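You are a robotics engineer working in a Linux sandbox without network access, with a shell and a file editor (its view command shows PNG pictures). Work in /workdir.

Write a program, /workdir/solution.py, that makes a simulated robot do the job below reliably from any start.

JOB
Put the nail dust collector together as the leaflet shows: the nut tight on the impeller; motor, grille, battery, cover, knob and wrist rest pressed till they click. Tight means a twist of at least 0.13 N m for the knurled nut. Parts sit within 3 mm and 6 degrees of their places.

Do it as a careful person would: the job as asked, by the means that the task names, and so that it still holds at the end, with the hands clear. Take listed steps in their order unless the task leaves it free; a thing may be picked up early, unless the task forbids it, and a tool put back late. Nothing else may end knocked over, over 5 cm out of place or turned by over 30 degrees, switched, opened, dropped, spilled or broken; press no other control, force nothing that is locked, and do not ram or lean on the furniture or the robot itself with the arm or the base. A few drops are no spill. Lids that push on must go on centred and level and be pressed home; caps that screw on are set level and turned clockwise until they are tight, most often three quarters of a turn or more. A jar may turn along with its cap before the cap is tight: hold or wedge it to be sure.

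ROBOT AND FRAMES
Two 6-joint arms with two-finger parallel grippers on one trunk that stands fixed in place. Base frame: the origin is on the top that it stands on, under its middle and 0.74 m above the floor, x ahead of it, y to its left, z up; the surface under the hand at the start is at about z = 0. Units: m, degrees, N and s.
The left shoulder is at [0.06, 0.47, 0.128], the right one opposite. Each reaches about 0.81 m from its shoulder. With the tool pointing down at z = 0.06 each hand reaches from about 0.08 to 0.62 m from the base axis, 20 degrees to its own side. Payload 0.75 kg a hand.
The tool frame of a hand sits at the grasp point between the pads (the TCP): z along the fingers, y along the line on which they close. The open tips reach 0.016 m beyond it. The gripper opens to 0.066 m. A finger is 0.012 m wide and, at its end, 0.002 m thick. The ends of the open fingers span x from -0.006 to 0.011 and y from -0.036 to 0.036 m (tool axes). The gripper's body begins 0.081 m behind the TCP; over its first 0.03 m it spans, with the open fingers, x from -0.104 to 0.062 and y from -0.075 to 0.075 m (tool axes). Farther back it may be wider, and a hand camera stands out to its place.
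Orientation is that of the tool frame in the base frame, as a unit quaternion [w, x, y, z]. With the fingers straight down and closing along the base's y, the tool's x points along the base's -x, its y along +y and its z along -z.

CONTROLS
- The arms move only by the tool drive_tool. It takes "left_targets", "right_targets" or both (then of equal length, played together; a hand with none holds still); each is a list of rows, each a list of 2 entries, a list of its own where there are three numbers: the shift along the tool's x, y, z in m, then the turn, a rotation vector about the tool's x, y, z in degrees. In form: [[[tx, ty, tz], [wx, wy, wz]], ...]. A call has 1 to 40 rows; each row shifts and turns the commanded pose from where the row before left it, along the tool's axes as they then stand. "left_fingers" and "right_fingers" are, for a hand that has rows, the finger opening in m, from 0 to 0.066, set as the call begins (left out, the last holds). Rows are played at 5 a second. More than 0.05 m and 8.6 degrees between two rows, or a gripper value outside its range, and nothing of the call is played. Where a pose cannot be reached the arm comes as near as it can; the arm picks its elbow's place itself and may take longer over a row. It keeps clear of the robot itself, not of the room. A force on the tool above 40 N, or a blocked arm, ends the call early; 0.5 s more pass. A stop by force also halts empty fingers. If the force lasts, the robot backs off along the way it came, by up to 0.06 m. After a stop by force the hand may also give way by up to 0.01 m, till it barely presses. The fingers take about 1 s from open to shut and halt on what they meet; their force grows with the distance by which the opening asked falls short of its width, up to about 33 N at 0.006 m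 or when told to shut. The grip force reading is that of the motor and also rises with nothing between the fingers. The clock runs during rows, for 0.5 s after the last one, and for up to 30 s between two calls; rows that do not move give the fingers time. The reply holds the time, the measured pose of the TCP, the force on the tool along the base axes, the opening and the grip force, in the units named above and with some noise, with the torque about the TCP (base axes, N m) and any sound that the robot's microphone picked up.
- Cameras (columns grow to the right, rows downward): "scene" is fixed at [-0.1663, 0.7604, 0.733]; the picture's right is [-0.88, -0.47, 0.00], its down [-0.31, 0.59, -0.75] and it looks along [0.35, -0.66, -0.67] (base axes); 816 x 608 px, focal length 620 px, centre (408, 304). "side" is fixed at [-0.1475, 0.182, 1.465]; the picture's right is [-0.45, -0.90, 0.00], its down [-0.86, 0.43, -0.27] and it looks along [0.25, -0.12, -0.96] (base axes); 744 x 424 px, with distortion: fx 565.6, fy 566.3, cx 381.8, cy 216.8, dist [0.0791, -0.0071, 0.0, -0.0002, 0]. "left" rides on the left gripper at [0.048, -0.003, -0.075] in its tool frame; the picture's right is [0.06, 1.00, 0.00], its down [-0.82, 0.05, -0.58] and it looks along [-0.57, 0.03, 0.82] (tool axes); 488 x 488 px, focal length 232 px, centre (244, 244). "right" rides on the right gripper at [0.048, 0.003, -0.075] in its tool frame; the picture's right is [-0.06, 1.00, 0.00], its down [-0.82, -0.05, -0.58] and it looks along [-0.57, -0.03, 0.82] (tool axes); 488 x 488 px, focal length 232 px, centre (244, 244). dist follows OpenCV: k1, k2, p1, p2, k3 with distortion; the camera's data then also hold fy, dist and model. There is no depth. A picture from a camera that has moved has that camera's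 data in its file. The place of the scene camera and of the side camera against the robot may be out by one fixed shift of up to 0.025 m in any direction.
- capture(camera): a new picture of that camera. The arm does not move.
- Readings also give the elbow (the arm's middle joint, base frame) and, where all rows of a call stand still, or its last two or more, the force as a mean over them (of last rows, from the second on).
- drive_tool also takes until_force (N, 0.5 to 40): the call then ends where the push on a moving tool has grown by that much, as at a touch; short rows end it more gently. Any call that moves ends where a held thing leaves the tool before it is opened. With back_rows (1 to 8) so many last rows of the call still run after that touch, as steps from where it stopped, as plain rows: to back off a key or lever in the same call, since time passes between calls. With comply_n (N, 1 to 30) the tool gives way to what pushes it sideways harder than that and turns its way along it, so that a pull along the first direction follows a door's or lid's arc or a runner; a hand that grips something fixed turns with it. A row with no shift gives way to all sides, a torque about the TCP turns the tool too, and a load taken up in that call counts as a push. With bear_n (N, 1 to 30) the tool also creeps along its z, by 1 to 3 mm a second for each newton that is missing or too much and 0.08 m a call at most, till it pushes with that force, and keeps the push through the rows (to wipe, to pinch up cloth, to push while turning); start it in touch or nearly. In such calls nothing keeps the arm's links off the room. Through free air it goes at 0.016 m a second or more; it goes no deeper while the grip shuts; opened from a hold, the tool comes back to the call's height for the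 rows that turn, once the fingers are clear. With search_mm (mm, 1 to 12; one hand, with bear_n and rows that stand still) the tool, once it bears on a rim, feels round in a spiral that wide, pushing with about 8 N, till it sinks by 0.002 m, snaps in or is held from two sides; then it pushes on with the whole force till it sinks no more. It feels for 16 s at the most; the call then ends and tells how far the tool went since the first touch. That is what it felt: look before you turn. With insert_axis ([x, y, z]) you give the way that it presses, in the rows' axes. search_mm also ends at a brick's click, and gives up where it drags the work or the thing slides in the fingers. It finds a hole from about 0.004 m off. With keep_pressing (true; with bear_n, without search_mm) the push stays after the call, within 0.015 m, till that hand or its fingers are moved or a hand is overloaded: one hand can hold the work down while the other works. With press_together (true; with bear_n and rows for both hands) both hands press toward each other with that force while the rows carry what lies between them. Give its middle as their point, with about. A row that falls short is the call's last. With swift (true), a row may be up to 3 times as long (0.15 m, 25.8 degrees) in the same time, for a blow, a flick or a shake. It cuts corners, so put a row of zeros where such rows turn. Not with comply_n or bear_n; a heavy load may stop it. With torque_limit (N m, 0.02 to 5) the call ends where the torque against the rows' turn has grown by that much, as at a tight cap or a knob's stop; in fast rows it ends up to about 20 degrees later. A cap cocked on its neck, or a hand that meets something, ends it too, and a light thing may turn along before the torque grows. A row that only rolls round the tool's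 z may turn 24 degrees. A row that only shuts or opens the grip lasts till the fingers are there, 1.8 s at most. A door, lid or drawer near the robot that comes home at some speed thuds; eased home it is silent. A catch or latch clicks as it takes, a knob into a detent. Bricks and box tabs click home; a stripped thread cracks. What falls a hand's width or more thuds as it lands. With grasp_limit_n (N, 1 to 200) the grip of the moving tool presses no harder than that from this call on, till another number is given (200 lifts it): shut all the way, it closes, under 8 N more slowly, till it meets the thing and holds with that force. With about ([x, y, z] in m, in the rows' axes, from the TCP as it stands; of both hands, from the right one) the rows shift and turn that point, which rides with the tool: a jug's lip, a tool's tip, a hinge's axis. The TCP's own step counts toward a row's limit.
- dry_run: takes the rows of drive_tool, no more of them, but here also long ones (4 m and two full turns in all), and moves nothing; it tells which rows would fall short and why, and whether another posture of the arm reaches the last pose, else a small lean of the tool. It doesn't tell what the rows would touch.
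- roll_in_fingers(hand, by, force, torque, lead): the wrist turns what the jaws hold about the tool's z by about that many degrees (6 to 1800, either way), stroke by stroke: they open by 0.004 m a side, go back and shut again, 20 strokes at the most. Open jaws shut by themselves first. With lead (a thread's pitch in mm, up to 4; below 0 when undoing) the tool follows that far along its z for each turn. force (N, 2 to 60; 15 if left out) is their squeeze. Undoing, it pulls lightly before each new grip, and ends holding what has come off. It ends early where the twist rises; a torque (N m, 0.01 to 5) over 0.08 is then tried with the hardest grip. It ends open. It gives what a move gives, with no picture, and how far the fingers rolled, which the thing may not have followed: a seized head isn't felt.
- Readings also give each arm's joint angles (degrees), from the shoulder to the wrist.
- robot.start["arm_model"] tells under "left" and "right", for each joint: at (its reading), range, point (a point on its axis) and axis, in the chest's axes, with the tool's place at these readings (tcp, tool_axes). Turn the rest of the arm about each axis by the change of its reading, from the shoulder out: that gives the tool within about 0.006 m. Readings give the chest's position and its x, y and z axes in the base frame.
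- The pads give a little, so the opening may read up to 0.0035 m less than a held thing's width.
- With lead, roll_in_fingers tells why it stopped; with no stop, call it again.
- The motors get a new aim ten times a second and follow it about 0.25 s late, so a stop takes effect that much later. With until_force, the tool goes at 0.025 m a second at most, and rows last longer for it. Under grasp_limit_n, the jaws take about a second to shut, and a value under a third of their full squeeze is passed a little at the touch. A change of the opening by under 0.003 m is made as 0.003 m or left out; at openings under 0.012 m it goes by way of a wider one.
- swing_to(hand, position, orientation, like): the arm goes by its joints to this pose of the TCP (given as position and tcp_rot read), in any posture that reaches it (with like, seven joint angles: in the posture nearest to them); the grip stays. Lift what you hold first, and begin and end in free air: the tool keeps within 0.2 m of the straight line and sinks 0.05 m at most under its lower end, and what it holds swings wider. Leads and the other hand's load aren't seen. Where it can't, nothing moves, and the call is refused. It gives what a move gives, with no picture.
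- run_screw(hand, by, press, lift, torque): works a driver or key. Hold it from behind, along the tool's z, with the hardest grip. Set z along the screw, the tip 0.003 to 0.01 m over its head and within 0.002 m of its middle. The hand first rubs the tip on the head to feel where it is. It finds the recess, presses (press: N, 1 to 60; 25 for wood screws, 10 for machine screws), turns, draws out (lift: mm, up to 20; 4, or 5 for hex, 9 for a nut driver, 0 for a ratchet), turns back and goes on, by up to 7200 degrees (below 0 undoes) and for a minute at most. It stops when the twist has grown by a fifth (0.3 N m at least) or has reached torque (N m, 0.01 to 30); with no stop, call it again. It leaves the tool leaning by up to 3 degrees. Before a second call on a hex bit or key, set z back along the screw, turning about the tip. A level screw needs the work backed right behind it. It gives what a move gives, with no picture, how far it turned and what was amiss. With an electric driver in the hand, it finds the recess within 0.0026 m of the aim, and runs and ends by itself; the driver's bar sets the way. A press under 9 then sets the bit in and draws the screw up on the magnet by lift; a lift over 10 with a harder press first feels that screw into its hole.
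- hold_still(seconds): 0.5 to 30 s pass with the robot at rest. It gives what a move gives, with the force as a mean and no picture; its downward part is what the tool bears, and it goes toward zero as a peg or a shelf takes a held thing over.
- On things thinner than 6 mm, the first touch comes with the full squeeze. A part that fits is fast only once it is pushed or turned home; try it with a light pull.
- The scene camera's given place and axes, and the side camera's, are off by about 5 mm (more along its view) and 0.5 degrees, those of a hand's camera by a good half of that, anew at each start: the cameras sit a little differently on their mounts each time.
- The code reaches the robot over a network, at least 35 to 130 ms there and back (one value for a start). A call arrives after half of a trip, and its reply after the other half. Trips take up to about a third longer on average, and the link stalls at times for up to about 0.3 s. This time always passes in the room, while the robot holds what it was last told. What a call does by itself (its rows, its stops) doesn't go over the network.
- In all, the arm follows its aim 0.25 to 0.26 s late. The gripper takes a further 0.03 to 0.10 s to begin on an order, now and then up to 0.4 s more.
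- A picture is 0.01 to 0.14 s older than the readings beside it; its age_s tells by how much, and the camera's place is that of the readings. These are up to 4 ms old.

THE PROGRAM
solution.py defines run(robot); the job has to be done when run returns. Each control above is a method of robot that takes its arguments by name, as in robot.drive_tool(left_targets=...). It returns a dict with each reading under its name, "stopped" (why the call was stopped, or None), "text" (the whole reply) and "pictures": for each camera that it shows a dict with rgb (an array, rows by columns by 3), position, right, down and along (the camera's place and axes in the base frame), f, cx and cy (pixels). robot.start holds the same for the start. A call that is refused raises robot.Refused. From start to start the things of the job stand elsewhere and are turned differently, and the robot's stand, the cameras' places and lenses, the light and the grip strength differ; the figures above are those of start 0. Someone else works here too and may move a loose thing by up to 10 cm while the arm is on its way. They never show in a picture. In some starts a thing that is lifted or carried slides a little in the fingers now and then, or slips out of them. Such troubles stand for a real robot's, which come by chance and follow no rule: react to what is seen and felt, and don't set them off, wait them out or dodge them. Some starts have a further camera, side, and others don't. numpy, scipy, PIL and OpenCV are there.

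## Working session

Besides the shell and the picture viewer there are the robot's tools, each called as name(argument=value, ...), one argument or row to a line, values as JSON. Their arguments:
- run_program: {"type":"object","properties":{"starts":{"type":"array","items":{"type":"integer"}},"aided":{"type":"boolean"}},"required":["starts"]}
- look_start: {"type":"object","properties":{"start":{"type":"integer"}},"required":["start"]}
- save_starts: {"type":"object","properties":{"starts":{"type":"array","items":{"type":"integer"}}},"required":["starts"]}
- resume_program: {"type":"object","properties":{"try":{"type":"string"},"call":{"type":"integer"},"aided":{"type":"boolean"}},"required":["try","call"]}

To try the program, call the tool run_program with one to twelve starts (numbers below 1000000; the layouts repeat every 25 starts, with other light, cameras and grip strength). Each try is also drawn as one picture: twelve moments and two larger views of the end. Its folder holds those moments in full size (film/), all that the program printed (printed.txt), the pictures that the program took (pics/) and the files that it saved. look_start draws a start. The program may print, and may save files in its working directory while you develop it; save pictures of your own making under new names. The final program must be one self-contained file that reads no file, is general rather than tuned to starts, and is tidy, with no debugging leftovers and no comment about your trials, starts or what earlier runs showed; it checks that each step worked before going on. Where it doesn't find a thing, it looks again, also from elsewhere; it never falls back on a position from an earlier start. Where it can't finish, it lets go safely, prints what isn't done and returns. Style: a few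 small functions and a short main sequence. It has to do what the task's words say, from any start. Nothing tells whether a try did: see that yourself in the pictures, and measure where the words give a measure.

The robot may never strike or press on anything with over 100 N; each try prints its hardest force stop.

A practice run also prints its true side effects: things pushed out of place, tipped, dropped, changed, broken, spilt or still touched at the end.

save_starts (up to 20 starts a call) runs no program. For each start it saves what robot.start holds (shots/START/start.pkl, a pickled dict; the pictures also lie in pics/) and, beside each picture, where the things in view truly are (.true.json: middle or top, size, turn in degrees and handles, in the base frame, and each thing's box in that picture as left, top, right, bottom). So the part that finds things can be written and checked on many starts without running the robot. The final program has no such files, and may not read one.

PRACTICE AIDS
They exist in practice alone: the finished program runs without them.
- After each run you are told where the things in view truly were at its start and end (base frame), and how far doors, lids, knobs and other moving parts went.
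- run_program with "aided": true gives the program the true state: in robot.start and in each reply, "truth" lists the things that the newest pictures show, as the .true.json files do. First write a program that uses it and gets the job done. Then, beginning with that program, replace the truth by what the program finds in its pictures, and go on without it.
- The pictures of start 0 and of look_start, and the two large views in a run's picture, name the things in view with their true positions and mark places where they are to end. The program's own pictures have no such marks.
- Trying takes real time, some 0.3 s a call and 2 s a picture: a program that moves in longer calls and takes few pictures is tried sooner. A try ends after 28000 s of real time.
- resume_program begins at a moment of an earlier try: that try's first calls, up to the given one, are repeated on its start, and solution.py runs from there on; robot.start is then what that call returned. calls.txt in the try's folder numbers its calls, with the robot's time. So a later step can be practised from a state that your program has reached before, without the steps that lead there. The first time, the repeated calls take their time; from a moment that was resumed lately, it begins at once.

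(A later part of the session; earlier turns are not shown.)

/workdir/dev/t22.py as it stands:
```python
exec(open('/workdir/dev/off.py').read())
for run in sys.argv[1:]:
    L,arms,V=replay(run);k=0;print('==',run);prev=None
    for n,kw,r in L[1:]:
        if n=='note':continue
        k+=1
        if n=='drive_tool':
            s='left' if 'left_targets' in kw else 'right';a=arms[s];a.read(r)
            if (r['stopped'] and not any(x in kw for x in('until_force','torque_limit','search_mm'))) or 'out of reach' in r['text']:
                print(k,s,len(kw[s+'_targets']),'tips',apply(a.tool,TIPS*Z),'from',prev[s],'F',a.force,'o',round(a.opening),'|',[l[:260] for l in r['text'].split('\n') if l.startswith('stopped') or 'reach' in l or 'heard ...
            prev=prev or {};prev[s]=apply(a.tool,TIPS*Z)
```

```bash
cd /workdir && cat src/f_bench.py src/g_plan.py
```

```text
# ---------------------------------------------------------------- the bench

FIXTURES = fixture_shape(), np.eye(4)
CARRY = 105
PARK = (0, 260, 290, 10)
SURVEY = [PARK, (45, 260, 290, 10), (90, 260, 290, 10), (95, 330, 280, -18), (62, 350, 280, -16), (25, 350, 280, -12)]
GAZES = [(260, 0, 25), (220, 60, 0), (180, 0, 0), (220, -60, 10), (200, -10, 35)]
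BY_SIZE = "leaflet filter impeller grille rest battery nut cover knob motor".split()


def hand_points(opening):
    """Balls that fill the hand, in the tool's frame: rows of a centre and a radius."""
    finger = [(0, 1, 14.5, 1), (7.5, 1, 14.5, 1), (-3, 4, -5, 5), (7, 4, -5, 5), (-10, 11, -28, 10), (7, 11, -28, 10),
              (-17, 16, -52, 12), (13, 16, -52, 12), (-3, 14, -68, 14)]
    palm = [(10, 59, -89, 19), (-10, 59, -89, 19), (-3, 30, -89, 19), (-92, 12, -115, 20)]
    half = [(x, y + opening / 2, z, r) for x, y, z, r in finger] + palm
    stem = [(48, 0, -90, 14), (-60, 0, -130, 18), (-8, 0, -115, 34), (0, 0, -155, 38), (0, 0, -200, 38)]
    return np.vstack([half, np.multiply(half, (1, -1, 1, 1)), stem])


def level(place):
    return at(*place[:2, 3], 0, heading(place[:, 0]))


class Bench:
    """The arms and what is known about the things on the table."""

    def __init__(self, robot):
        self.arms = [Arm(robot, side) for side in ("left", "right")]
        self.things = {thing.name: thing for thing in kit()}
        self.housing = self.things["housing"]
        self.fitted, self.shunned, self.searches = {}, [], 0
        self.lost = self.tight = False

    def obstacles(self, *left_out):
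        """Shapes and poses of the fixtures and of all known things but these."""
        for name, seat in self.fitted.items():
            self.things[name].place = self.housing.place @ seat
        return [FIXTURES] + [(thing.shape, thing.place) for thing in self.things.values()
                             if thing.place is not None and thing.name not in left_out]

    def click_due(self, thing):
        """Whether the thing has yet to snap in, or something has popped out again."""
        heard = "".join(arm.heard for arm in self.arms)
        return thing.clicks + heard.count("pop") > heard.count("snap")

    def room(self, points, *left_out):
        return np.min([shape.distance(apply(inv(place), points)) for shape, place in self.obstacles(*left_out)], 0)

    def clearance(self, tools, balls, *left_out):
        """For each pose of the tool and each of these balls on it, how far it keeps from the obstacles and the table."""
        points = np.array([apply(tool, balls[:, :3]) for tool in tools])
        return np.minimum(self.room(points, *left_out), points[..., 2] + 2) - balls[:, 3]

    # ---- moving

    def station(self, arm, bearing, radius, height, tilt):
        inward = -np.sign(arm.pivots[0, 1])
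        return arm.posture(at(*arm.pivots[0, :2], 0, inward * bearing) @ at(radius, 0, height) @ turn(Y, tilt) @ DOWN)

    def park(self, arm):
        q = self.station(arm, *PARK)
        if np.abs(q - arm.q).max() > 3 * DEG:
            self.travel(arm, q)

    def make_way(self, arm):
        self.park(self.arms[1 - self.arms.index(arm)])

    def travel(self, arm, q, opening=None):
        """Goes to a posture by the first route that keeps clear, or else by the clearest."""
        def raised(q):
            higher = arm.posture(at(z=50) @ arm.forward(q + arm.offset))
            return q if higher is None else higher

        def drawn_in(q):
            return np.r_[q[0], self.station(arm, 0, 330, 230, 0)[1:5], q[5]]

        def margin(path):
            gaps = self.clearance([arm.forward(q + arm.offset) for q in path], balls, arm.load and arm.load.name).min(1)
            return min(0, gaps.min() - min(22, gaps[0] - 2, gaps[-1] - 2))

        balls = hand_points(max(arm.opening, opening or 0))
        if arm.load:
            corners = apply(arm.grip, arm.load.shape.edges[::4, :3])
            balls = np.r_[balls, np.c_[corners, np.ones(len(corners))]]
        start, end = (arm.q, raised(arm.q)), (raised(q), q)
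        routes = [(arm.q, q), (*start, *end), (arm.q, drawn_in(arm.q), drawn_in(q), q),
                  (*start, drawn_in(arm.q), drawn_in(q), *end)]
        paths = [[step for leg in zip(route, route[1:]) for step in arm.ramp(*leg)] for route in routes]
        arm.follow(max(paths, key=margin), opening=opening)

    # ---- looking

    def scan(self, arm, shift):
        """Pictures of the arm's half of the table; with a shift, from other places."""
        views = []
        self.make_way(arm)
        for bearing, radius, height, tilt in SURVEY:
            self.travel(arm, self.station(arm, bearing - 9 * shift, radius - 15 * shift, height, tilt), OPEN)
            views.append(arm.look())
        return views

    def behold(self, arm, gazes):
        """Pictures of the housing from these distances and sides; the hand leans as far as it needs to."""
        self.make_way(arm)
        for far, spin, least in gazes:
            point, inward = self.housing.place[:3, 3] + 69 * Z, -np.sign(arm.pivots[0, 1])
            for lean in range(least, 60, 5):
                tool = at(*point, arm.bearing(point)) @ turn(Y, -lean) @ turn(Z, spin * inward) @ DOWN
                tool = tool @ at(0.186 * far - 48, 0, 75 - 0.983 * far)
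                q = arm.posture(tool)
                if q is not None and tool[2, 3] > 130 and self.clearance([tool], hand_points(OPEN)).min() > 30:
                    self.travel(arm, q, OPEN)
                    yield arm.look()
                    break

    def calibrate(self, sightings):
        """Finds the joints' offsets that make all sightings of the housing agree; tells whether they do."""
        start = level(sightings[0][0].camera @ sightings[0][1])

        def errors(x):
            self.housing.place = start @ at(x[0], x[1], 0, x[2])
            for arm, offset in zip(self.arms, x[3:].reshape(2, 6)):
                arm.offset = offset * DEG
            misses = [untwist(inv(self.housing.place) @ view.camera @ seen) for view, seen in sightings]
            return np.r_[(misses / spread(0.6, 0.2)).ravel(), x[3:] / np.tile([1.2, 0.6, 0.6, 3, 3, 3], 2)]

        misses = errors(least_squares(errors, np.zeros(15), loss="soft_l1").x)[:-12].reshape(-1, 6)
        note("misses", misses=misses)  #dev
        return np.percentile(norm(misses[:, :3], axis=1), 75) < 5

    def sight(self, view):
        """The housing's pose in the frame of a camera whose own pose is still rough, or None."""
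        arm, area = view.arm, (self.housing.place[:2, 3], (180, 180))
        known = arm.offset
        for roll, pitch in sorted(itertools.product((0, 3.5, -3.5), repeat=2), key=norm):
            arm.offset = known + np.radians([0, 0, 0, roll, pitch, 0])
            for frame, _ in itertools.islice(candidates([view], self.housing, self.housing.lies[0], area, ()), 4):
                place, match = fit(view, self.housing.shape, frame @ at(z=50), spread(4, (1.5, 1.5, 3)), at(z=-50))
                if match > 0.5:
                    place, match = fit(view, self.housing.shape, place @ at(z=50), spread(2, 1.5), at(z=-50))
                if match > 0.7:
                    return inv(view.camera) @ place
        arm.offset = known
        return None

    def learn_arms(self):
        """Sights the housing with both hands; gives the pictures if they tell the arms' errors."""
        sightings, agreed = [], False
        for arm in self.arms:
            for view in self.behold(arm, GAZES):
                if (seen := self.sight(view)) is not None:
                    sightings.append((view, seen))
                    agreed = self.calibrate(sightings)
        enough = all(sum(view.arm is arm for view, _ in sightings) > 1 for arm in self.arms)
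        return [view for view, _ in sightings if agreed and enough]

    def get_bearings(self):
        """Looks over the table, learns the arms' errors on the housing and finds the parts."""
        for shift in range(3):
            views = []
            for arm in self.arms:
                scan = self.scan(arm, shift)
                arm.mount, arm.hue = np.median([fit_mount(view)[0] for view in scan], 0), table_hue(scan)
                views += scan
            self.housing.place = next(candidates(views, self.housing, self.housing.lies[0], TABLE, [FIXTURES]), [None])[0]
            if self.housing.place is not None and (near := self.learn_arms()):
                return self.take_stock(views + near)
        raise GiveUp("the housing is nowhere to be seen")

    def take_stock(self, views):
        """Finds all loose things anew."""
        loose = [self.things[name] for name in BY_SIZE if name not in self.fitted]
        for thing in loose:
            thing.place = None
        for thing in loose:
            area = ((500, 0), (250, 400)) if thing.name == "leaflet" else TABLE
            found = locate(views, thing, area, self.obstacles())
            thing.place = found.place if found.sure > 0.04 else None


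# ---------------------------------------------------------------- planning

Plan = namedtuple("Plan", "cost arm grip goal")
NO_PLAN = Plan(np.inf, None, None, None)
PLAY, HOVER = 10, 90
TILTS = (0, -12, 12, -24, 24, -36)
RIGHTING = [(0, -64, 14), (0, -79, 29), (0, -90, 40), (180, 49, 14), (180, 64, 29), (180, 77, 40)]


def upright(place):
    return place[2, 2] > 0.9


def turns(period):
    return [at(yaw=yaw) for yaw in np.arange(0, 360, period or 15)]


def cheapest(plans):
    return min(plans, key=lambda plan: plan.cost, default=NO_PLAN)


def grip_on(thing, tips):
    """The pose of a thing in the tool, from the pose of the fingertips on it; the nut is held on the wrist's axis."""
    return inv(tips @ DOWN @ at(-1.0 if thing.name == "nut" else -2.5, 0, -TIPS))


class Planner:
    """Chooses the arm, the grip and the way for one thing."""

    def __init__(self, bench, thing):
        self.bench, self.thing, self.strains = bench, thing, {}

    def strain(self, arm, place, grip):
        """How awkward it is to hold the thing at this place and over it; infinite if it can't be done."""
        tool = place @ inv(grip)
        key = (arm.side, *np.round(tool[:3].ravel() + 0.0003, 2))
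        if key not in self.strains:
            self.strains[key] = np.inf
            tools = [at(z=z) @ tool for z in np.linspace(0, CARRY - place[2, 3], 5)]
            q = arm.posture(tool)
            if q is not None and all(arm.posture(above) is not None for above in (tools[-1], tool @ at(z=-HOVER))):
                balls = hand_points(self.thing.width + PLAY)
                gaps = self.bench.clearance(tools + [tool @ at(z=-HOVER)], balls, self.thing.name)
                if gaps.min() > 0.5:
                    squeeze = max(0, 3 - gaps[:, balls[:, 3] > 6].min() / 5) ** 2
                    stretch = max(0, norm(apply(tool, -200 * Z) - arm.pivots[1]) - 530) / 60
                    failed = sum(norm(gap(tool, other) / spread(20, 20)) < 1 for other in self.bench.shunned)
                    self.strains[key] = squeeze + stretch + 2 * failed + (q[5] / 2) ** 2 + q[3] ** 2
        return self.strains[key]

    def best(self, start, goals, grips, extra):
        picks = [(extra + self.strain(arm, start, grip), arm, grip) for arm in self.bench.arms for grip in grips]
        return cheapest(Plan(cost + self.strain(arm, goal, grip), arm, grip, goal)
                        for cost, arm, grip in picks if cost < np.inf for goal in goals)

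    def carry(self, start, goals, tilts, shifts):
        """The best plan with the hand tilted, and shifted along the thing, by one of these amounts."""
        thing, plan = self.thing, NO_PLAN
        for tilt, shift in itertools.product(tilts, shifts):
            if (extra := abs(tilt) / 12 + abs(shift) / 15) < plan.cost:
                tips = at(shift, 0, thing.grip + 5 * abs(np.sin(tilt * DEG)))
                grips = [grip_on(thing, tips @ spin @ turn(Y, tilt)) for spin in turns(0 if thing.round else 180)]
                plan = cheapest([plan, self.best(start, goals, grips, extra)])
        return plan

    def seat(self, start):
        thing = self.thing
        goals = [level(self.bench.housing.place) @ thing.seat @ spin for spin in turns(thing.lies[-1].period)]
        return self.carry(start, goals, (0,) if thing.name == "nut" else TILTS, (0,))

    def move(self, start, spot):
        return self.carry(start, [spot @ spin for spin in turns(30)], TILTS, (0,) if self.thing.round else (0, 22, -22))

    def tip(self, start, spot, ways):
        """The best plan to take a thing that lies on its side to the spot, leaning in one of these ways."""
        plans = []
        for yaw, tilt, lean in ways:
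            foot = -apply(turn(Y, lean), self.thing.shape.edges[:, :3])[:, 2].min()
            goals = [spot @ spin @ at(z=foot) @ turn(Y, lean) for spin in turns(30)]
            grip = grip_on(self.thing, at(z=5, yaw=yaw) @ turn(Y, tilt) @ at(z=-7))
            plans.append(self.best(start, goals, [grip], lean / 15))
        return cheapest(plans)

    def right(self, start, spot):
        return self.tip(start, spot, RIGHTING)

    def shift(self, start, spot):
        return self.tip(start, spot, [(yaw, tilt + side, 94) for yaw, side in ((0, -94), (180, 94)) for tilt in (0, -20, 20)])

    def free_spots(self):
        """Clear places on the table, those on the thing's way to the housing first."""
        spots = np.array([(x, y, 8) for x in range(-60, 440, 25) for y in range(-450, 451, 25)], float)
        room = self.bench.room(spots, self.thing.name)
        way = norm(spots - self.thing.place[:3, 3], axis=1) + 0.7 * norm(spots - self.bench.housing.place[:3, 3], axis=1)
        order = np.argsort(way - 3 * np.minimum(room, 80))
        return [at(*spots[k, :2]) for k in order if room[k] > self.thing.shape.radius + 25]

    def via(self, first, then):
        """The best plan of the first kind to a free spot from which there is one of the second kind."""
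        plans, barren = [], []
        for spot in self.free_spots():
            if len(plans) < 5 and all(norm(spot - other) > 40 for other in barren):
                plan = first(self.thing.place, spot)
                if plan.cost < np.inf and (onward := then(plan.goal).cost) < np.inf:
                    plans.append(plan._replace(cost=plan.cost + onward + 0.1 * len(plans)))
                else:
                    barren.append(spot)
        return cheapest(plans)

    def next_leg(self):
        """The next plan on the thing's way, and whether it ends at its seat."""
        start = self.thing.place
        if upright(start) and not self.thing.aloft() and (plan := self.seat(start)).cost < np.inf:
            return plan, True
        plan = self.via(self.move if upright(start) else self.right, lambda goal: self.seat(level(goal)))
        if plan.cost == np.inf and not upright(start):
            plan = self.via(self.shift, lambda goal: self.right(goal, level(goal)))
        if plan.cost == np.inf:
            raise GiveUp("no hand can get at it")
        return plan, False
```

```bash
cd /workdir && cat src/h_work.py src/i_fit.py
```

```text
# ---------------------------------------------------------------- handling

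SEEN = 0.35  # the match from which a fitted shape is taken for the thing


def measure(bench, thing, view, shift, degrees):
    """Corrects the place of a loose thing from a picture; tells whether it is there."""
    (lie, frame), tilt = thing.footing(), degrees
    if not thing.aloft():
        frame, tilt = at(z=frame[2, 3]) @ level(frame), 0.3
    slack = spread((shift, shift, shift / 2), (tilt, tilt, degrees))
    place, match = fit_lie(view, thing, lie, frame, slack, bench.obstacles(thing.name))
    note("measure", name=thing.name, place=place, prior=thing.place, match=match)  #dev
    if match > SEEN:
        thing.place = place
    return match > SEEN


def watch_load(arm, view):
    """Checks that the hand still holds its load and learns how that lies in it."""
    thing, frame = arm.load, view.tool @ at(2.5, 0, 12)
    if arm.opening < thing.width - 6:
        arm.lose()
    body = inv(frame) @ view.tool @ arm.grip
    place, match = fit(view, thing.shape, frame, spread((1.5, 0.4, 1.5), (0.6, 1.5, 1.5)), body)
    if match < 0.6:
        wider = fit(view, thing.shape, frame, spread((3, 0.5, 3), (1, 4, 3)), body)
        place, match = wider if wider[1] > match + 0.1 else (place, match)
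    note("load", name=arm.load.name, grip=inv(view.tool) @ place, prior=arm.grip, match=match, opening=arm.opening)  #dev
    if match < SEEN:
        raise Failure("it lies askew in the fingers")
    arm.grip = inv(view.tool) @ place


def watch_housing(bench, view, seat):
    """Measures the housing's pose as it seems from this hand, unless the load hides it."""
    housing, arm, centre = bench.housing, view.arm, at(*seat[:2, 3], 60)
    others = bench.obstacles("housing", "leaflet", arm.load and arm.load.name)[1:]
    others += [(arm.load.shape, view.tool @ arm.grip)] if arm.load else []
    shown = len(view.visible(housing.shape, housing.place, others))
    for least, slack in ((35, spread(2.5, (0.7, 0.7, 1.5))), (70, spread((6, 6, 3), (0.7, 0.7, 3)))):
        if shown < least:
            note("hidden", shown=shown)  #dev
            return
        place, match = fit(view, housing.shape, level(housing.place) @ centre, slack, inv(centre), others, 0.1)
        note("housing", place=place, prior=housing.place, match=match, shown=shown)  #dev
        if match > 0.5:
            housing.place, bench.lost = place, False
            return
    bench.lost = True
    raise Failure("the housing is not where it was")


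def search(bench, thing):
    """Looks over the table and into the housing, from other places each time, till that and the thing are found."""
    housing = bench.housing
    while thing.place is None or bench.lost:
        if bench.searches == 8:
            raise GiveUp("the housing is lost" if bench.lost else "it is nowhere to be seen")
        bench.searches += 1
        shift = bench.searches % 3
        say("\nSEARCH")  #dev
        views = [view for arm in bench.arms for view in bench.scan(arm, shift)]
        found = locate(views, housing, TABLE, [FIXTURES])
        if found.match > 0.4:
            housing.place = level(found.place)
        bench.take_stock(views)
        if thing.place is None or bench.lost:
            near = [view for arm in bench.arms for view in bench.behold(arm, GAZES[shift:shift + 2])]
            for view in near:
                with suppress(Failure):
                    watch_housing(bench, view, at())
        if thing.place is None:
            thing.place = locate(near, thing, (housing.place[:2, 3], (160, 160)), bench.obstacles(), range(11, 85, 9)).place
            if thing.place is not None and sum(measure(bench, thing, view, 3, 3) for view in near) < 2:
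                thing.place = None


def approach(bench, thing):
    """Brings a hand over the thing; gives the plan for it and whether that ends at its seat."""
    for _ in range(5):
        search(bench, thing)
        planned = thing.place
        plan, last = Planner(bench, thing).next_leg()
        bench.make_way(plan.arm)
        bench.travel(plan.arm, plan.arm.posture(thing.place @ inv(plan.grip) @ at(z=-HOVER)), OPEN)
        view = plan.arm.look()
        if not measure(bench, thing, view, 4, 4):
            found = locate([view], thing, (thing.place[:2, 3], (140, 140)), bench.obstacles(thing.name))
            thing.place = found.place if found.sure > 0.12 else None
        elif norm(gap(planned, thing.place) / spread(9, 9)) < 1:
            return plan, last
    raise Failure("it does not stay where it is seen")


def pick(bench, thing, plan):
    """Takes the thing, with a look before each step, and lifts it."""
    arm, top = plan.arm, apply(thing.place, thing.shape.edges[:, :3])[:, 2].max()
    tool = thing.place @ inv(plan.grip)
    bench.shunned.append(tool)
    back = at(z=(top + 10 - apply(tool, TIPS * Z)[2]) / tool[2, 2])
    arm.straight(tool @ back, opening=thing.width + PLAY)
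    if not measure(bench, thing, arm.look(), 2, 2):
        raise Failure("it has been moved")
    tool = thing.place @ inv(plan.grip)
    tool = at(z=max(0, 1.8 - apply(tool, TIPS * Z)[2])) @ tool
    arm.settle(tool @ back, 1.0)
    arm.straight(tool, 8)
    arm.sink_to(apply(tool, TIPS * Z)[2])
    if not measure(bench, thing, arm.look(), 1.5, 1.5):
        raise Failure("it has been moved")
    grip = inv(arm.tool) @ thing.place
    note("pick", name=thing.name, err=gap(arm.tool, tool), tool=arm.tool)  #dev
    arm.fingers(0)
    arm.load, arm.grip = thing, at(0, -apply(grip, thing.grip * Z)[1], 0) @ grip
    watch_load(arm, arm.look())
    bench.shunned.pop()
    rise(arm)
    watch_load(arm, arm.look())


def rise(arm):
    """Lifts the hand straight up till it, or its load, is at the height for carrying, or as far as it reaches."""
    height = (arm.tool @ (arm.grip if arm.load else at(z=TIPS + 25)))[2, 3]
    for lift in np.arange(CARRY - height, 5, -10):
        if arm.posture(at(z=lift) @ arm.tool) is not None:
            return arm.straight(at(z=lift) @ arm.tool, 15)


def carry(bench, plan, opening=None):
    bench.make_way(plan.arm)
    bench.travel(plan.arm, plan.arm.posture(at(z=CARRY - plan.goal[2, 3]) @ plan.goal @ inv(plan.grip)), opening)


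def let_go(arm):
    arm.load = None
    arm.fingers(arm.opening + PLAY + 2)


def set_down(plan):
    arm, thing = plan.arm, plan.arm.load
    foot = apply(plan.goal, thing.shape.edges[:, :3])[:, 2].min()
    arm.straight(at(z=20 - foot) @ plan.goal @ inv(arm.grip), 20)
    arm.straight(at(z=-1 - foot) @ plan.goal @ inv(arm.grip), 8, learn=0)
    thing.place = level(plan.goal) if plan.goal[2, 2] > 0.5 else plan.goal
    let_go(arm)
    arm.straight(arm.tool @ at(z=-HOVER), 20)


# ---------------------------------------------------------------- fitting

ORDER = "motor impeller nut filter grille battery cover knob rest".split()
LOOSE = "impeller", "filter"
STROKE, SNUG, TIGHT = 45, 0.1, 0.2


def way_from(bench, arm, seat):
    return gap(bench.housing.place @ seat, arm.tool @ arm.grip)[:3]


def watch(bench, arm, seat):
    """Looks at the load and the housing; gives the load's way from this pose in the housing."""
    view = arm.look()
    watch_load(arm, view)
    watch_housing(bench, view, seat)
    return way_from(bench, arm, seat)


def tap(bench, arm, mouth, spot):
    """Lowers the load onto its guide, so far off the mouth; gives where it stops."""
    for _ in range(2):
        watch(bench, arm, mouth)
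        if not arm.settle(at(*spot) @ bench.housing.place @ mouth, 0.5, arm.grip, 5):
            break
    arm.dip(way_from(bench, arm, mouth)[2] - spot[2] + 7)
    return watch(bench, arm, mouth)


def gauge(bench, arm, mouth):
    """Sets the load down beside the middle of its guide, and gives how far the camera misjudges its place."""
    ray = (arm.tool @ arm.mount - arm.tool @ arm.grip)[:3, 3]
    error = tap(bench, arm, mouth, 4 * arm.tool[:3, 1])[2] * ray / ray[2]
    say("gauge", error.round(1))  #dev
    arm.dip(-7)
    return error


def is_down(bench, arm, seat):
    return arm.load.sits(arm.tool @ arm.grip, bench.housing.place @ seat)


def slides_in(bench, arm, seat):
    """Lowers a load that seems to have entered its guide, and shoves it off the rim if it hangs there."""
    if arm.load.name == "nut":
        return True
    arm.straight(at(z=-2 - way_from(bench, arm, seat)[2]) @ arm.tool, 6, learn=0)
    say("in", way_from(bench, arm, seat).round(1))  #dev
    if not is_down(bench, arm, seat):
        aside = way_from(bench, arm, seat) * (1, 1, 0)
        arm.push(-aside * min(3, 5 / norm(aside)))
        arm.dip(min(7, watch(bench, arm, seat)[2] + 2))
        say("SHOVE", way_from(bench, arm, seat).round(1), is_down(bench, arm, seat))  #dev
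    return is_down(bench, arm, seat)


def enter(bench, arm, seat):
    """Tries the load on its guide at one spot after another, and then feels round for it; tells whether it went in."""
    thing, spots = arm.load, np.random.default_rng(0).normal(0, (0.8, 0.8, 0), (400, 3))
    mouth, within = seat @ at(z=thing.entry), max(-2, 5.5 - thing.entry)
    watch(bench, arm, mouth)
    arm.settle(bench.housing.place @ mouth, 1.5, arm.grip, 11)
    error = gauge(bench, arm, mouth) if thing.name == "nut" else np.zeros(3)
    for _ in range(4 if thing.clicks else 7):
        spot = spots[np.exp(-2 * norm(spots[:, None] - spots, axis=2) ** 2).sum(1).argmax()]
        way = tap(bench, arm, mouth, spot + error) - error
        note("tap", name=arm.load.name, way=way, spot=spot, force=arm.force)  #dev
        say("tap", way.round(1))  #dev
        if way[2] < within and slides_in(bench, arm, seat):
            return True
        spots = spots[norm((spots - way)[:, :2], axis=1) > 0.6]
        arm.dip(min(-7, way_from(bench, arm, mouth)[2] - 6))
    arm.settle(at(*error) @ bench.housing.place @ mouth, 0.5, arm.grip, 5)
    arm.feel_round(6)
    press(bench, arm, thing)
    say("search")  #dev
    clicked = thing.clicks and not bench.click_due(thing)
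    return clicked or watch(bench, arm, mouth)[2] - error[2] < -2 and slides_in(bench, arm, seat)


def press(bench, arm, thing):
    """Pushes harder and harder till the snap is heard."""
    for force in (18, 27, 35):
        if bench.click_due(thing):
            arm.push((np.clip(arm.force[2], 0, 8) - force) * Z)
            say("p", force)  #dev


def goes_home(bench, arm, seat):
    """Presses the load; if it does not click, it has to be down in its guide at least."""
    press(bench, arm, arm.load)
    if not (arm.load.clicks and bench.click_due(arm.load)):
        return True
    watch(bench, arm, seat)
    say("UNCLICKED", way_from(bench, arm, seat).round(1), is_down(bench, arm, seat))  #dev
    return is_down(bench, arm, seat)


def tighten(arm, idle):
    """Turns on in small steps; tells whether the twist, beyond the joint's idle reading, has come up to TIGHT."""
    arm.fingers(0)
    twists = [0] * 4
    while len(twists) < 28 and np.mean(twists[-4:]) < TIGHT:
        arm.play([arm.rolled(arm.aim, 1.5 * len(twists) - 4 - STROKE)], rest=0)
        twists.append(arm.torque - idle)
    say("tighten", np.round(twists[4:], 2), round(idle, 2), round(arm.opening, 1))  #dev
    return np.mean(twists[-4:]) >= TIGHT or np.mean(twists[-8:]) > 0.8 * TIGHT


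def screw(bench, arm, nut, drop):
    """Runs the nut down, with the hand this much lower than it is, and tightens it where the strokes stall.

    The strokes are short and the fingers close across the arm, where it gives easily: so they do not prise the motor out.
    """
    height, home, idle = arm.tool[2, 3] - drop, arm.aim, []
    down = np.linalg.solve(arm.levers(at()), np.r_[-Z, 0, 0, 0])
    for stroke in range(48):
        squeeze = 7 if 0 < stroke < 20 else 18
        push = np.outer(np.sin(np.linspace(0, np.pi, 13)), arm.lead(-squeeze / 4 * Z))
        aims = np.linspace(arm.aim, arm.rolled(home, STROKE), 13) + push
        free = arm.play(aims[1:], rest=0, opening=0, squeeze=squeeze, torque_limit=SNUG)
        idle += [arm.torque] if free else []
        say("%.0f" % (arm.tool[2, 3] - height), *["STALL"] * (not free), *["POP"] * bench.click_due(nut))  #dev
        if bench.click_due(nut):
            arm.fingers(0)
            press(bench, arm, nut)
        arm.play([arm.aim, arm.aim, arm.rolled(home, -STROKE)], rest=0, opening=nut.width + PLAY)
        home = home + down * np.clip(0.4 * (arm.tool[2, 3] - height), -2, 2)
        arm.fingers(0, 4)
        if arm.opening < nut.width - 3:
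            raise Failure("the fingers find no hold on it")
        if (stroke > 28 and stroke % 2 or not free) and tighten(arm, np.median(idle or SNUG)):
            bench.tight = True
            return
    raise GiveUp("it does not come tight")


def insert(bench, thing, plan):
    arm, seat = plan.arm, inv(level(bench.housing.place)) @ plan.goal
    checkpoint(bench, "over " + thing.name, goal=plan.goal, side=arm.side)  #dev
    if not (enter(bench, arm, seat) and goes_home(bench, arm, seat)):
        bench.lost = True
        raise Failure("it does not go in")
    bench.fitted[thing.name], arm.load = seat, None
    if thing.name == "nut":
        screw(bench, arm, thing, 5.5)
        press(bench, arm, thing)
    let_go(arm)
    rise(arm)


def revisit(bench, thing):
    """Looks from over its seat whether the thing lies there; gives the hand that looked and its hold on the thing."""
    search(bench, thing)
    seat = bench.fitted[thing.name]
    plan = Planner(bench, thing).seat(level(bench.housing.place) @ seat)
    if plan.arm is None:
        raise GiveUp("no hand can get at it")
    carry(bench, plan._replace(goal=level(bench.housing.place) @ seat), OPEN)
    view = plan.arm.look()
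    watch_housing(bench, view, seat)
    goal = bench.housing.place @ seat
    place, match = fit(view, thing.shape, goal, spread((1.5, 1.5, 2.5), 1.5), others=bench.obstacles(thing.name))
    way = gap(goal, place)
    note("after", name=thing.name, seat=seat, way=way, match=match, place=place)  #dev
    say("seen", way[:3].round(1), round(norm(way[3:]) / DEG), round(match, 2))  #dev
    if match < SEEN or not thing.sits(place, goal) or thing.name in LOOSE and way[2] > 1.2:
        del bench.fitted[thing.name]
        thing.place = place if match > SEEN else None
        raise Failure("it does not sit in its place")
    return plan.arm, goal @ inv(plan.grip)


def secure(bench, thing):
    """Sees to it that a thing which has been put in its seat lies flat there, is tight or has clicked."""
    if thing.name in LOOSE:
        revisit(bench, thing)
    if thing.name == "nut" and not bench.tight:
        arm, hold = revisit(bench, thing)
        arm.fingers(thing.width + PLAY)
        arm.settle(hold, 0.6, over=20)
        arm.dip(20)
        screw(bench, arm, thing, 0)
        let_go(arm)
        rise(arm)
    for force in (8, 25, 25):
        if bench.click_due(thing):
            arm, hold = revisit(bench, thing)
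            arm.fingers(12)
            arm.settle(hold, 1.0, over=38)
            arm.feel_round(force)
            press(bench, arm, thing)
            say("poke", gap(hold, arm.tool)[:3].round(1))  #dev
            rise(arm)
    if bench.click_due(thing):
        raise GiveUp("it does not click")
    say(*[arm.heard for arm in bench.arms])  #dev
    for arm in bench.arms:
        arm.heard = ""


def back_off(bench, way_out):
    """Brings the hands out into the open and a load back onto the table."""
    for arm in bench.arms:
        if arm.load is None and arm.squeeze > 5:
            let_go(arm)
        rise(arm)
        if arm.load:
            carry(bench, way_out)
            set_down(way_out)


def install(bench, thing):
    """Takes the thing to its seat leg by leg, and begins anew when a step fails."""
    way_out, trouble = None, False
    for _ in range(10):
        try:
            if trouble:
                back_off(bench, way_out)
                trouble = False
            if thing.name in bench.fitted:
                return secure(bench, thing)
            checkpoint(bench, thing.name)  #dev
            plan, last = approach(bench, thing)
            say("\n" + thing.name, plan.arm.side[0], round(plan.cost, 1), "" if last else "via", round(plan.arm.reply["time"]))  #dev
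            way_out = plan._replace(goal=thing.place) if last else plan
            pick(bench, thing, plan)
            carry(bench, plan)
            if last:
                insert(bench, thing, plan)
            else:
                watch_load(plan.arm, plan.arm.look())
                set_down(plan)
        except Failure as failure:
            print(f"Trouble with the {thing.name}: {failure}.")
            trouble = True
    raise GiveUp("all tries failed")


def run(robot):
    bench, left = Bench(robot), list(ORDER)
    try:
        bench.get_bearings()
        note("cal", o=[a.offset for a in bench.arms], m=[a.mount for a in bench.arms], H=bench.housing.place)  #dev
        while left:
            install(bench, bench.things[left[0]])
            left.pop(0)
    except (Failure, GiveUp, robot.Refused) as failure:
        print(f"Not done: {', '.join(left)} ({failure}).")
    for arm in bench.arms:
        with suppress(Failure, robot.Refused):
            arm.fingers(arm.opening + PLAY)
            rise(arm)
            bench.park(arm)
```

```bash
cd /workdir && cp -r src src_024 && python3 dev/t22.py 024_start17 | head -40; ls runs/024_start17 | head -20; cat runs/024_start17/marks.txt | head -50
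```

```text
== 024_start17
128 right 12 tips [ 218.03 -445.18   26.61] from [ 218.83 -444.98   92.22] F [1.1, -1.2, 2.2] o 34 | ["right hand out of reach, approached as far as the arm can: row 9 (row 9: the arm would meet the robot's body; short by 0.003 m and 0.0 degrees)"]
132 right 12 tips [ 217.51 -447.45   25.83] from [ 220.07 -446.02   92.92] F [0.9, -0.5, 2.9] o 34 | ["right hand out of reach, approached as far as the arm can: row 9 (row 9: the arm would meet the robot's body; short by 0.003 m and 0.0 degrees)"]
136 right 12 tips [ 217.43 -447.94   30.96] from [ 219.19 -447.51   94.71] F [1.3, -1.5, 3.1] o 34 | ["right hand out of reach, approached as far as the arm can: row 8 (row 8: the arm would meet the robot's body; short by 0.003 m and 0.0 degrees)"]
519 right 11 tips [ 178.51 -352.23   35.24] from [ 201.83 -360.62   89.31] F [1.4, -1.3, 3.0] o 55 | ["right hand out of reach, approached as far as the arm can: row 7 (row 7: the arm would meet the robot's body; short by 0.005 m and 0.0 degrees)"]
523 right 11 tips [ 178.58 -353.17   36.5 ] from [ 198.88 -362.49   87.71] F [1.0, 0.1, 2.5] o 55 | ["right hand out of reach, approached as far as the arm can: row 7 (row 7: the arm would meet the robot's body; short by 0.005 m and 0.0 degrees)"]
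527 right 11 tips [ 174.78 -352.38   43.57] from [ 197.29 -362.59   88.62] F [1.2, -1.1, 1.7] o 55 | ["right hand out of reach, approached as far as the arm can: row 6 (row 6: the arm would meet the robot's body; short by 0.005 m and 0.0 degrees)"]
531 right 11 tips [ 177.78 -352.9    36.52] from [ 199.45 -361.53   86.11] F [0.4, -0.5, 3.0] o 55 | ["right hand out of reach, approached as far as the arm can: row 7 (row 7: the arm would meet the robot's body; short by 0.005 m and 0.0 degrees)"]
535 right 11 tips [ 175.67 -351.41   43.03] from [ 196.46 -362.19   89.03] F [2.0, -0.2, 3.2] o 55 | ["right hand out of reach, approached as far as the arm can: row 6 (row 6: the arm would meet the robot's body; short by 0.005 m and 0.0 degrees)"]
539 right 11 tips [ 178.2  -354.3    37.74] from [ 199.7  -362.09   85.6 ] F [1.2, 0.2, 2.8] o 55 | ["right hand out of reach, approached as far as the arm can: row 7 (row 7: the arm would meet the robot's body; short by 0.006 m and 0.0 degrees)"]
543 right 11 tips [ 175.05 -351.96   42.06] from [ 195.05 -361.17   87.91] F [1.0, -1.1, 1.8] o 55 | ["right hand out of reach, approached as far as the arm can: row 6 (row 6: the arm would meet the robot's body; short by 0.005 m and 0.0 degrees)"]
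547 right 11 tips [ 178.33 -352.42   37.04] from [ 200.63 -363.62   86.52] F [1.6, -0.3, 2.6] o 55 | ["right hand out of reach, approached as far as the arm can: row 7 (row 7: the arm would meet the robot's body; short by 0.005 m and 0.0 degrees)"]
551 right 11 tips [ 175.46 -352.55   43.26] from [ 195.94 -360.43   87.93] F [1.3, -0.1, 3.4] o 55 | ["right hand out of reach, approached as far as the arm can: row 6 (row 6: the arm would meet the robot's body; short by 0.005 m and 0.0 degrees)"]
555 right 11 tips [ 177.23 -352.51   36.55] from [ 199.13 -362.57   85.92] F [1.0, -0.7, 2.2] o 55 | ["right hand out of reach, approached as far as the arm can: row 7 (row 7: the arm would meet the robot's body; short by 0.005 m and 0.0 degrees)"]
calls.txt
film
film.png
log.pkl
marks.pkl
marks.txt
pics
printed.txt
solution.py
48 motor
69 motor
80 over motor
93 impeller
107 over impeller
125 nut
129 nut
133 nut
137 nut
149 over nut
424 filter
437 over filter
459 grille
472 over grille
491 battery
504 over battery
516 cover
520 cover
524 cover
528 cover
532 cover
536 cover
540 cover
544 cover
548 cover
552 cover
```

View /workdir/runs/024_start17/film.png

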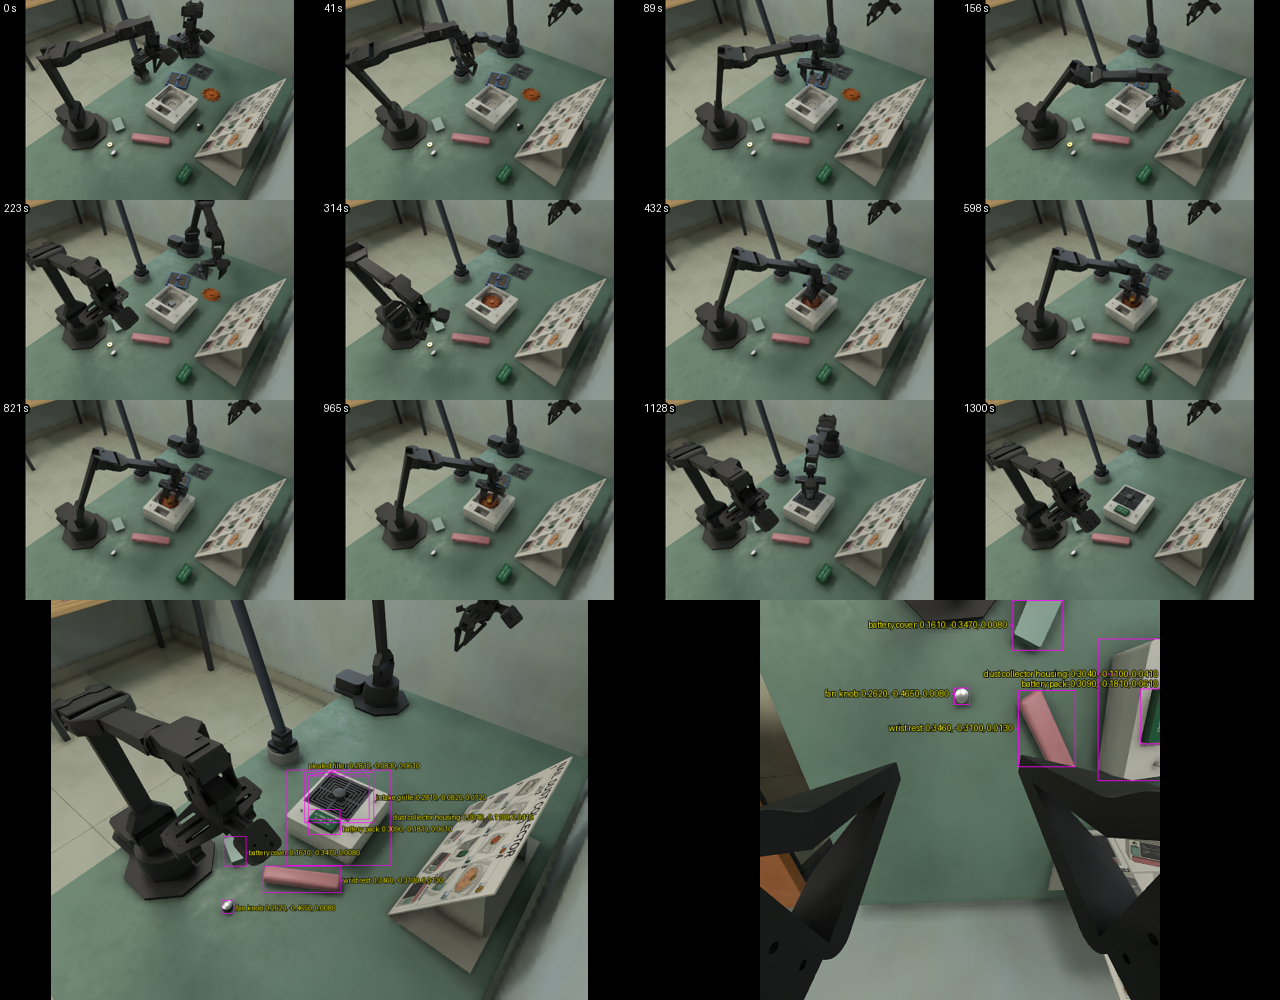

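View /workdir/runs/024_start10/film.png

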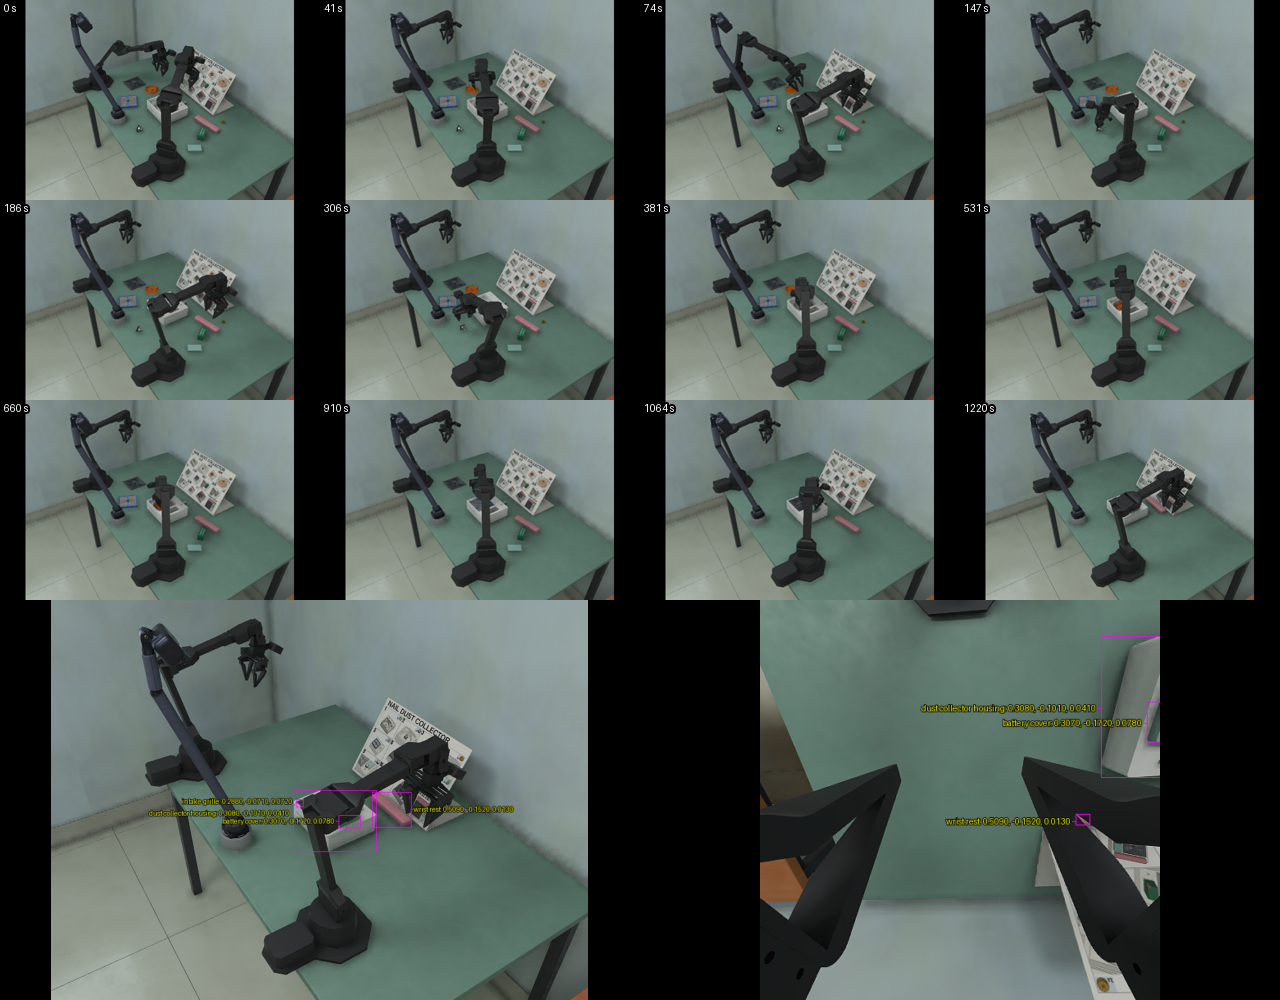

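```bash
cd /workdir && cat dev/hook.py; cat dev/mk.sh; grep -l dry_run runs/*/solution.py | head; ls dev | head -100 | tr '\n' ' '
```

```text
# ======== development wrapper (not part of the final program)
import pickle, os, time as _time, traceback, ctypes, resource
np.set_printoptions(precision=2, suppress=True, linewidth=170)
cv2.setNumThreads(1)
    for _n in ('openblas_set_num_threads', 'scipy_openblas_set_num_threads64_', 'scipy_openblas_set_num_threads'):
        with suppress(Exception): getattr(ctypes.CDLL(_l), _n)(1)
class Enough(BaseException): pass
OUT, COUNT, LAST, MARKS = [None], [0], [None], []
def log(*x): pickle.dump(x, OUT[0]); OUT[0].flush()
class Logged:
    def __init__(s, robot):
        s._r = robot; s.start = LAST[0] = robot.start; s.Refused = robot.Refused; log('start', {}, robot.start)
    def __getattr__(s, name):
        def call(**kw):
            if COUNT[0] > 900 or LAST[0]['time'] > 2100: raise Enough()
            r = getattr(s._r, name)(**kw); log(name, kw, r); COUNT[0] += 1
            if 'time' in r: LAST[0] = r
            return r
        return call
def note(tag, **kw): log('note', dict(tag=tag, **kw), None)
_run = run
def run(robot):
    t = _time.process_time(); OUT[0] = open('log.pkl', 'wb')
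    try: _run(Logged(robot))
    except (Exception, Enough): print(*[l[:110] for l in traceback.format_exc().split('\n') if 'File' in l][1:], traceback.format_exc().split('\n')[-2], sep='\n')
    finally: print('\ncalls', COUNT[0], 'time', round(LAST[0]['time']), 'cpu', round(_time.process_time() - t), 'MB', resource.getrusage(0).ru_maxrss // 1000)
def checkpoint(b, tag, **kw):
    arms = [{**{k: getattr(a, k) for k in ('mount', 'offset', 'bias', 'aim', 'q', 'hue', 'grip', 'opening', 'force', 'heard')}, 'load': a.load and a.load.name} for a in b.arms]
    MARKS.append(pickle.loads(pickle.dumps(dict(tag=tag, call=COUNT[0], time=LAST[0]['time'], arms=arms, places={k: t.place for k, t in b.things.items()}, fitted=b.fitted, kw=kw))))
    pickle.dump((None, MARKS), open('marks.pkl', 'wb')); open('marks.txt', 'a').write(f"{COUNT[0]} {tag}\n")
def say(*a): print(*[str(x).replace('  ', ' ').replace('[ ', '[') for x in a], end='; ')
#!/bin/bash
# usage: mk.sh file... : builds solution.py from src + extra + hook
cd /workdir; cat "$@" dev/hook.py > solution.py; python -c "import ast;ast.parse(open('solution.py').read())"; wc -l solution.py
runs/017_start11/solution.py
Ts.pkl Ts2.pkl Ts3.pkl W005.pkl an1.py ba.py base0.py base1.py cal007.pkl calls.py f1.py f2.py fake.py geo.py h1.py h2.py h3.py h4.py hook.py k1.py k2.py k3.py k4.py k5.py kin.pkl lay.py leaf.py lg.py m.png m0.png m14.png m2.png mk.sh mont.py motor.pkl names.py off.py p1.py p2.py pa.txt parts.pkl pb.txt plan_a.txt plot.py rs.sh sh.py st.py t1.py t10.py t11.py t12.py t13.py t14.py t15.py t16.py t17.py t18.py t19.py t2.py t20.py t21.py t22.py t23.py t24.py t25.py t26.py t27.py t28.py t29.py t3.py t30.py t31.py t32.py t33.py t34.py t35.py t36.py t4.py t40.py t41.py t42.py t43.py t44.py t45.py t46.py t47.py t48.py t49.py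 t5.py t50.py t51.py t52.py t53.py t54.py t55.py t6.py t60.py t61.py t62.py t63.py 
```

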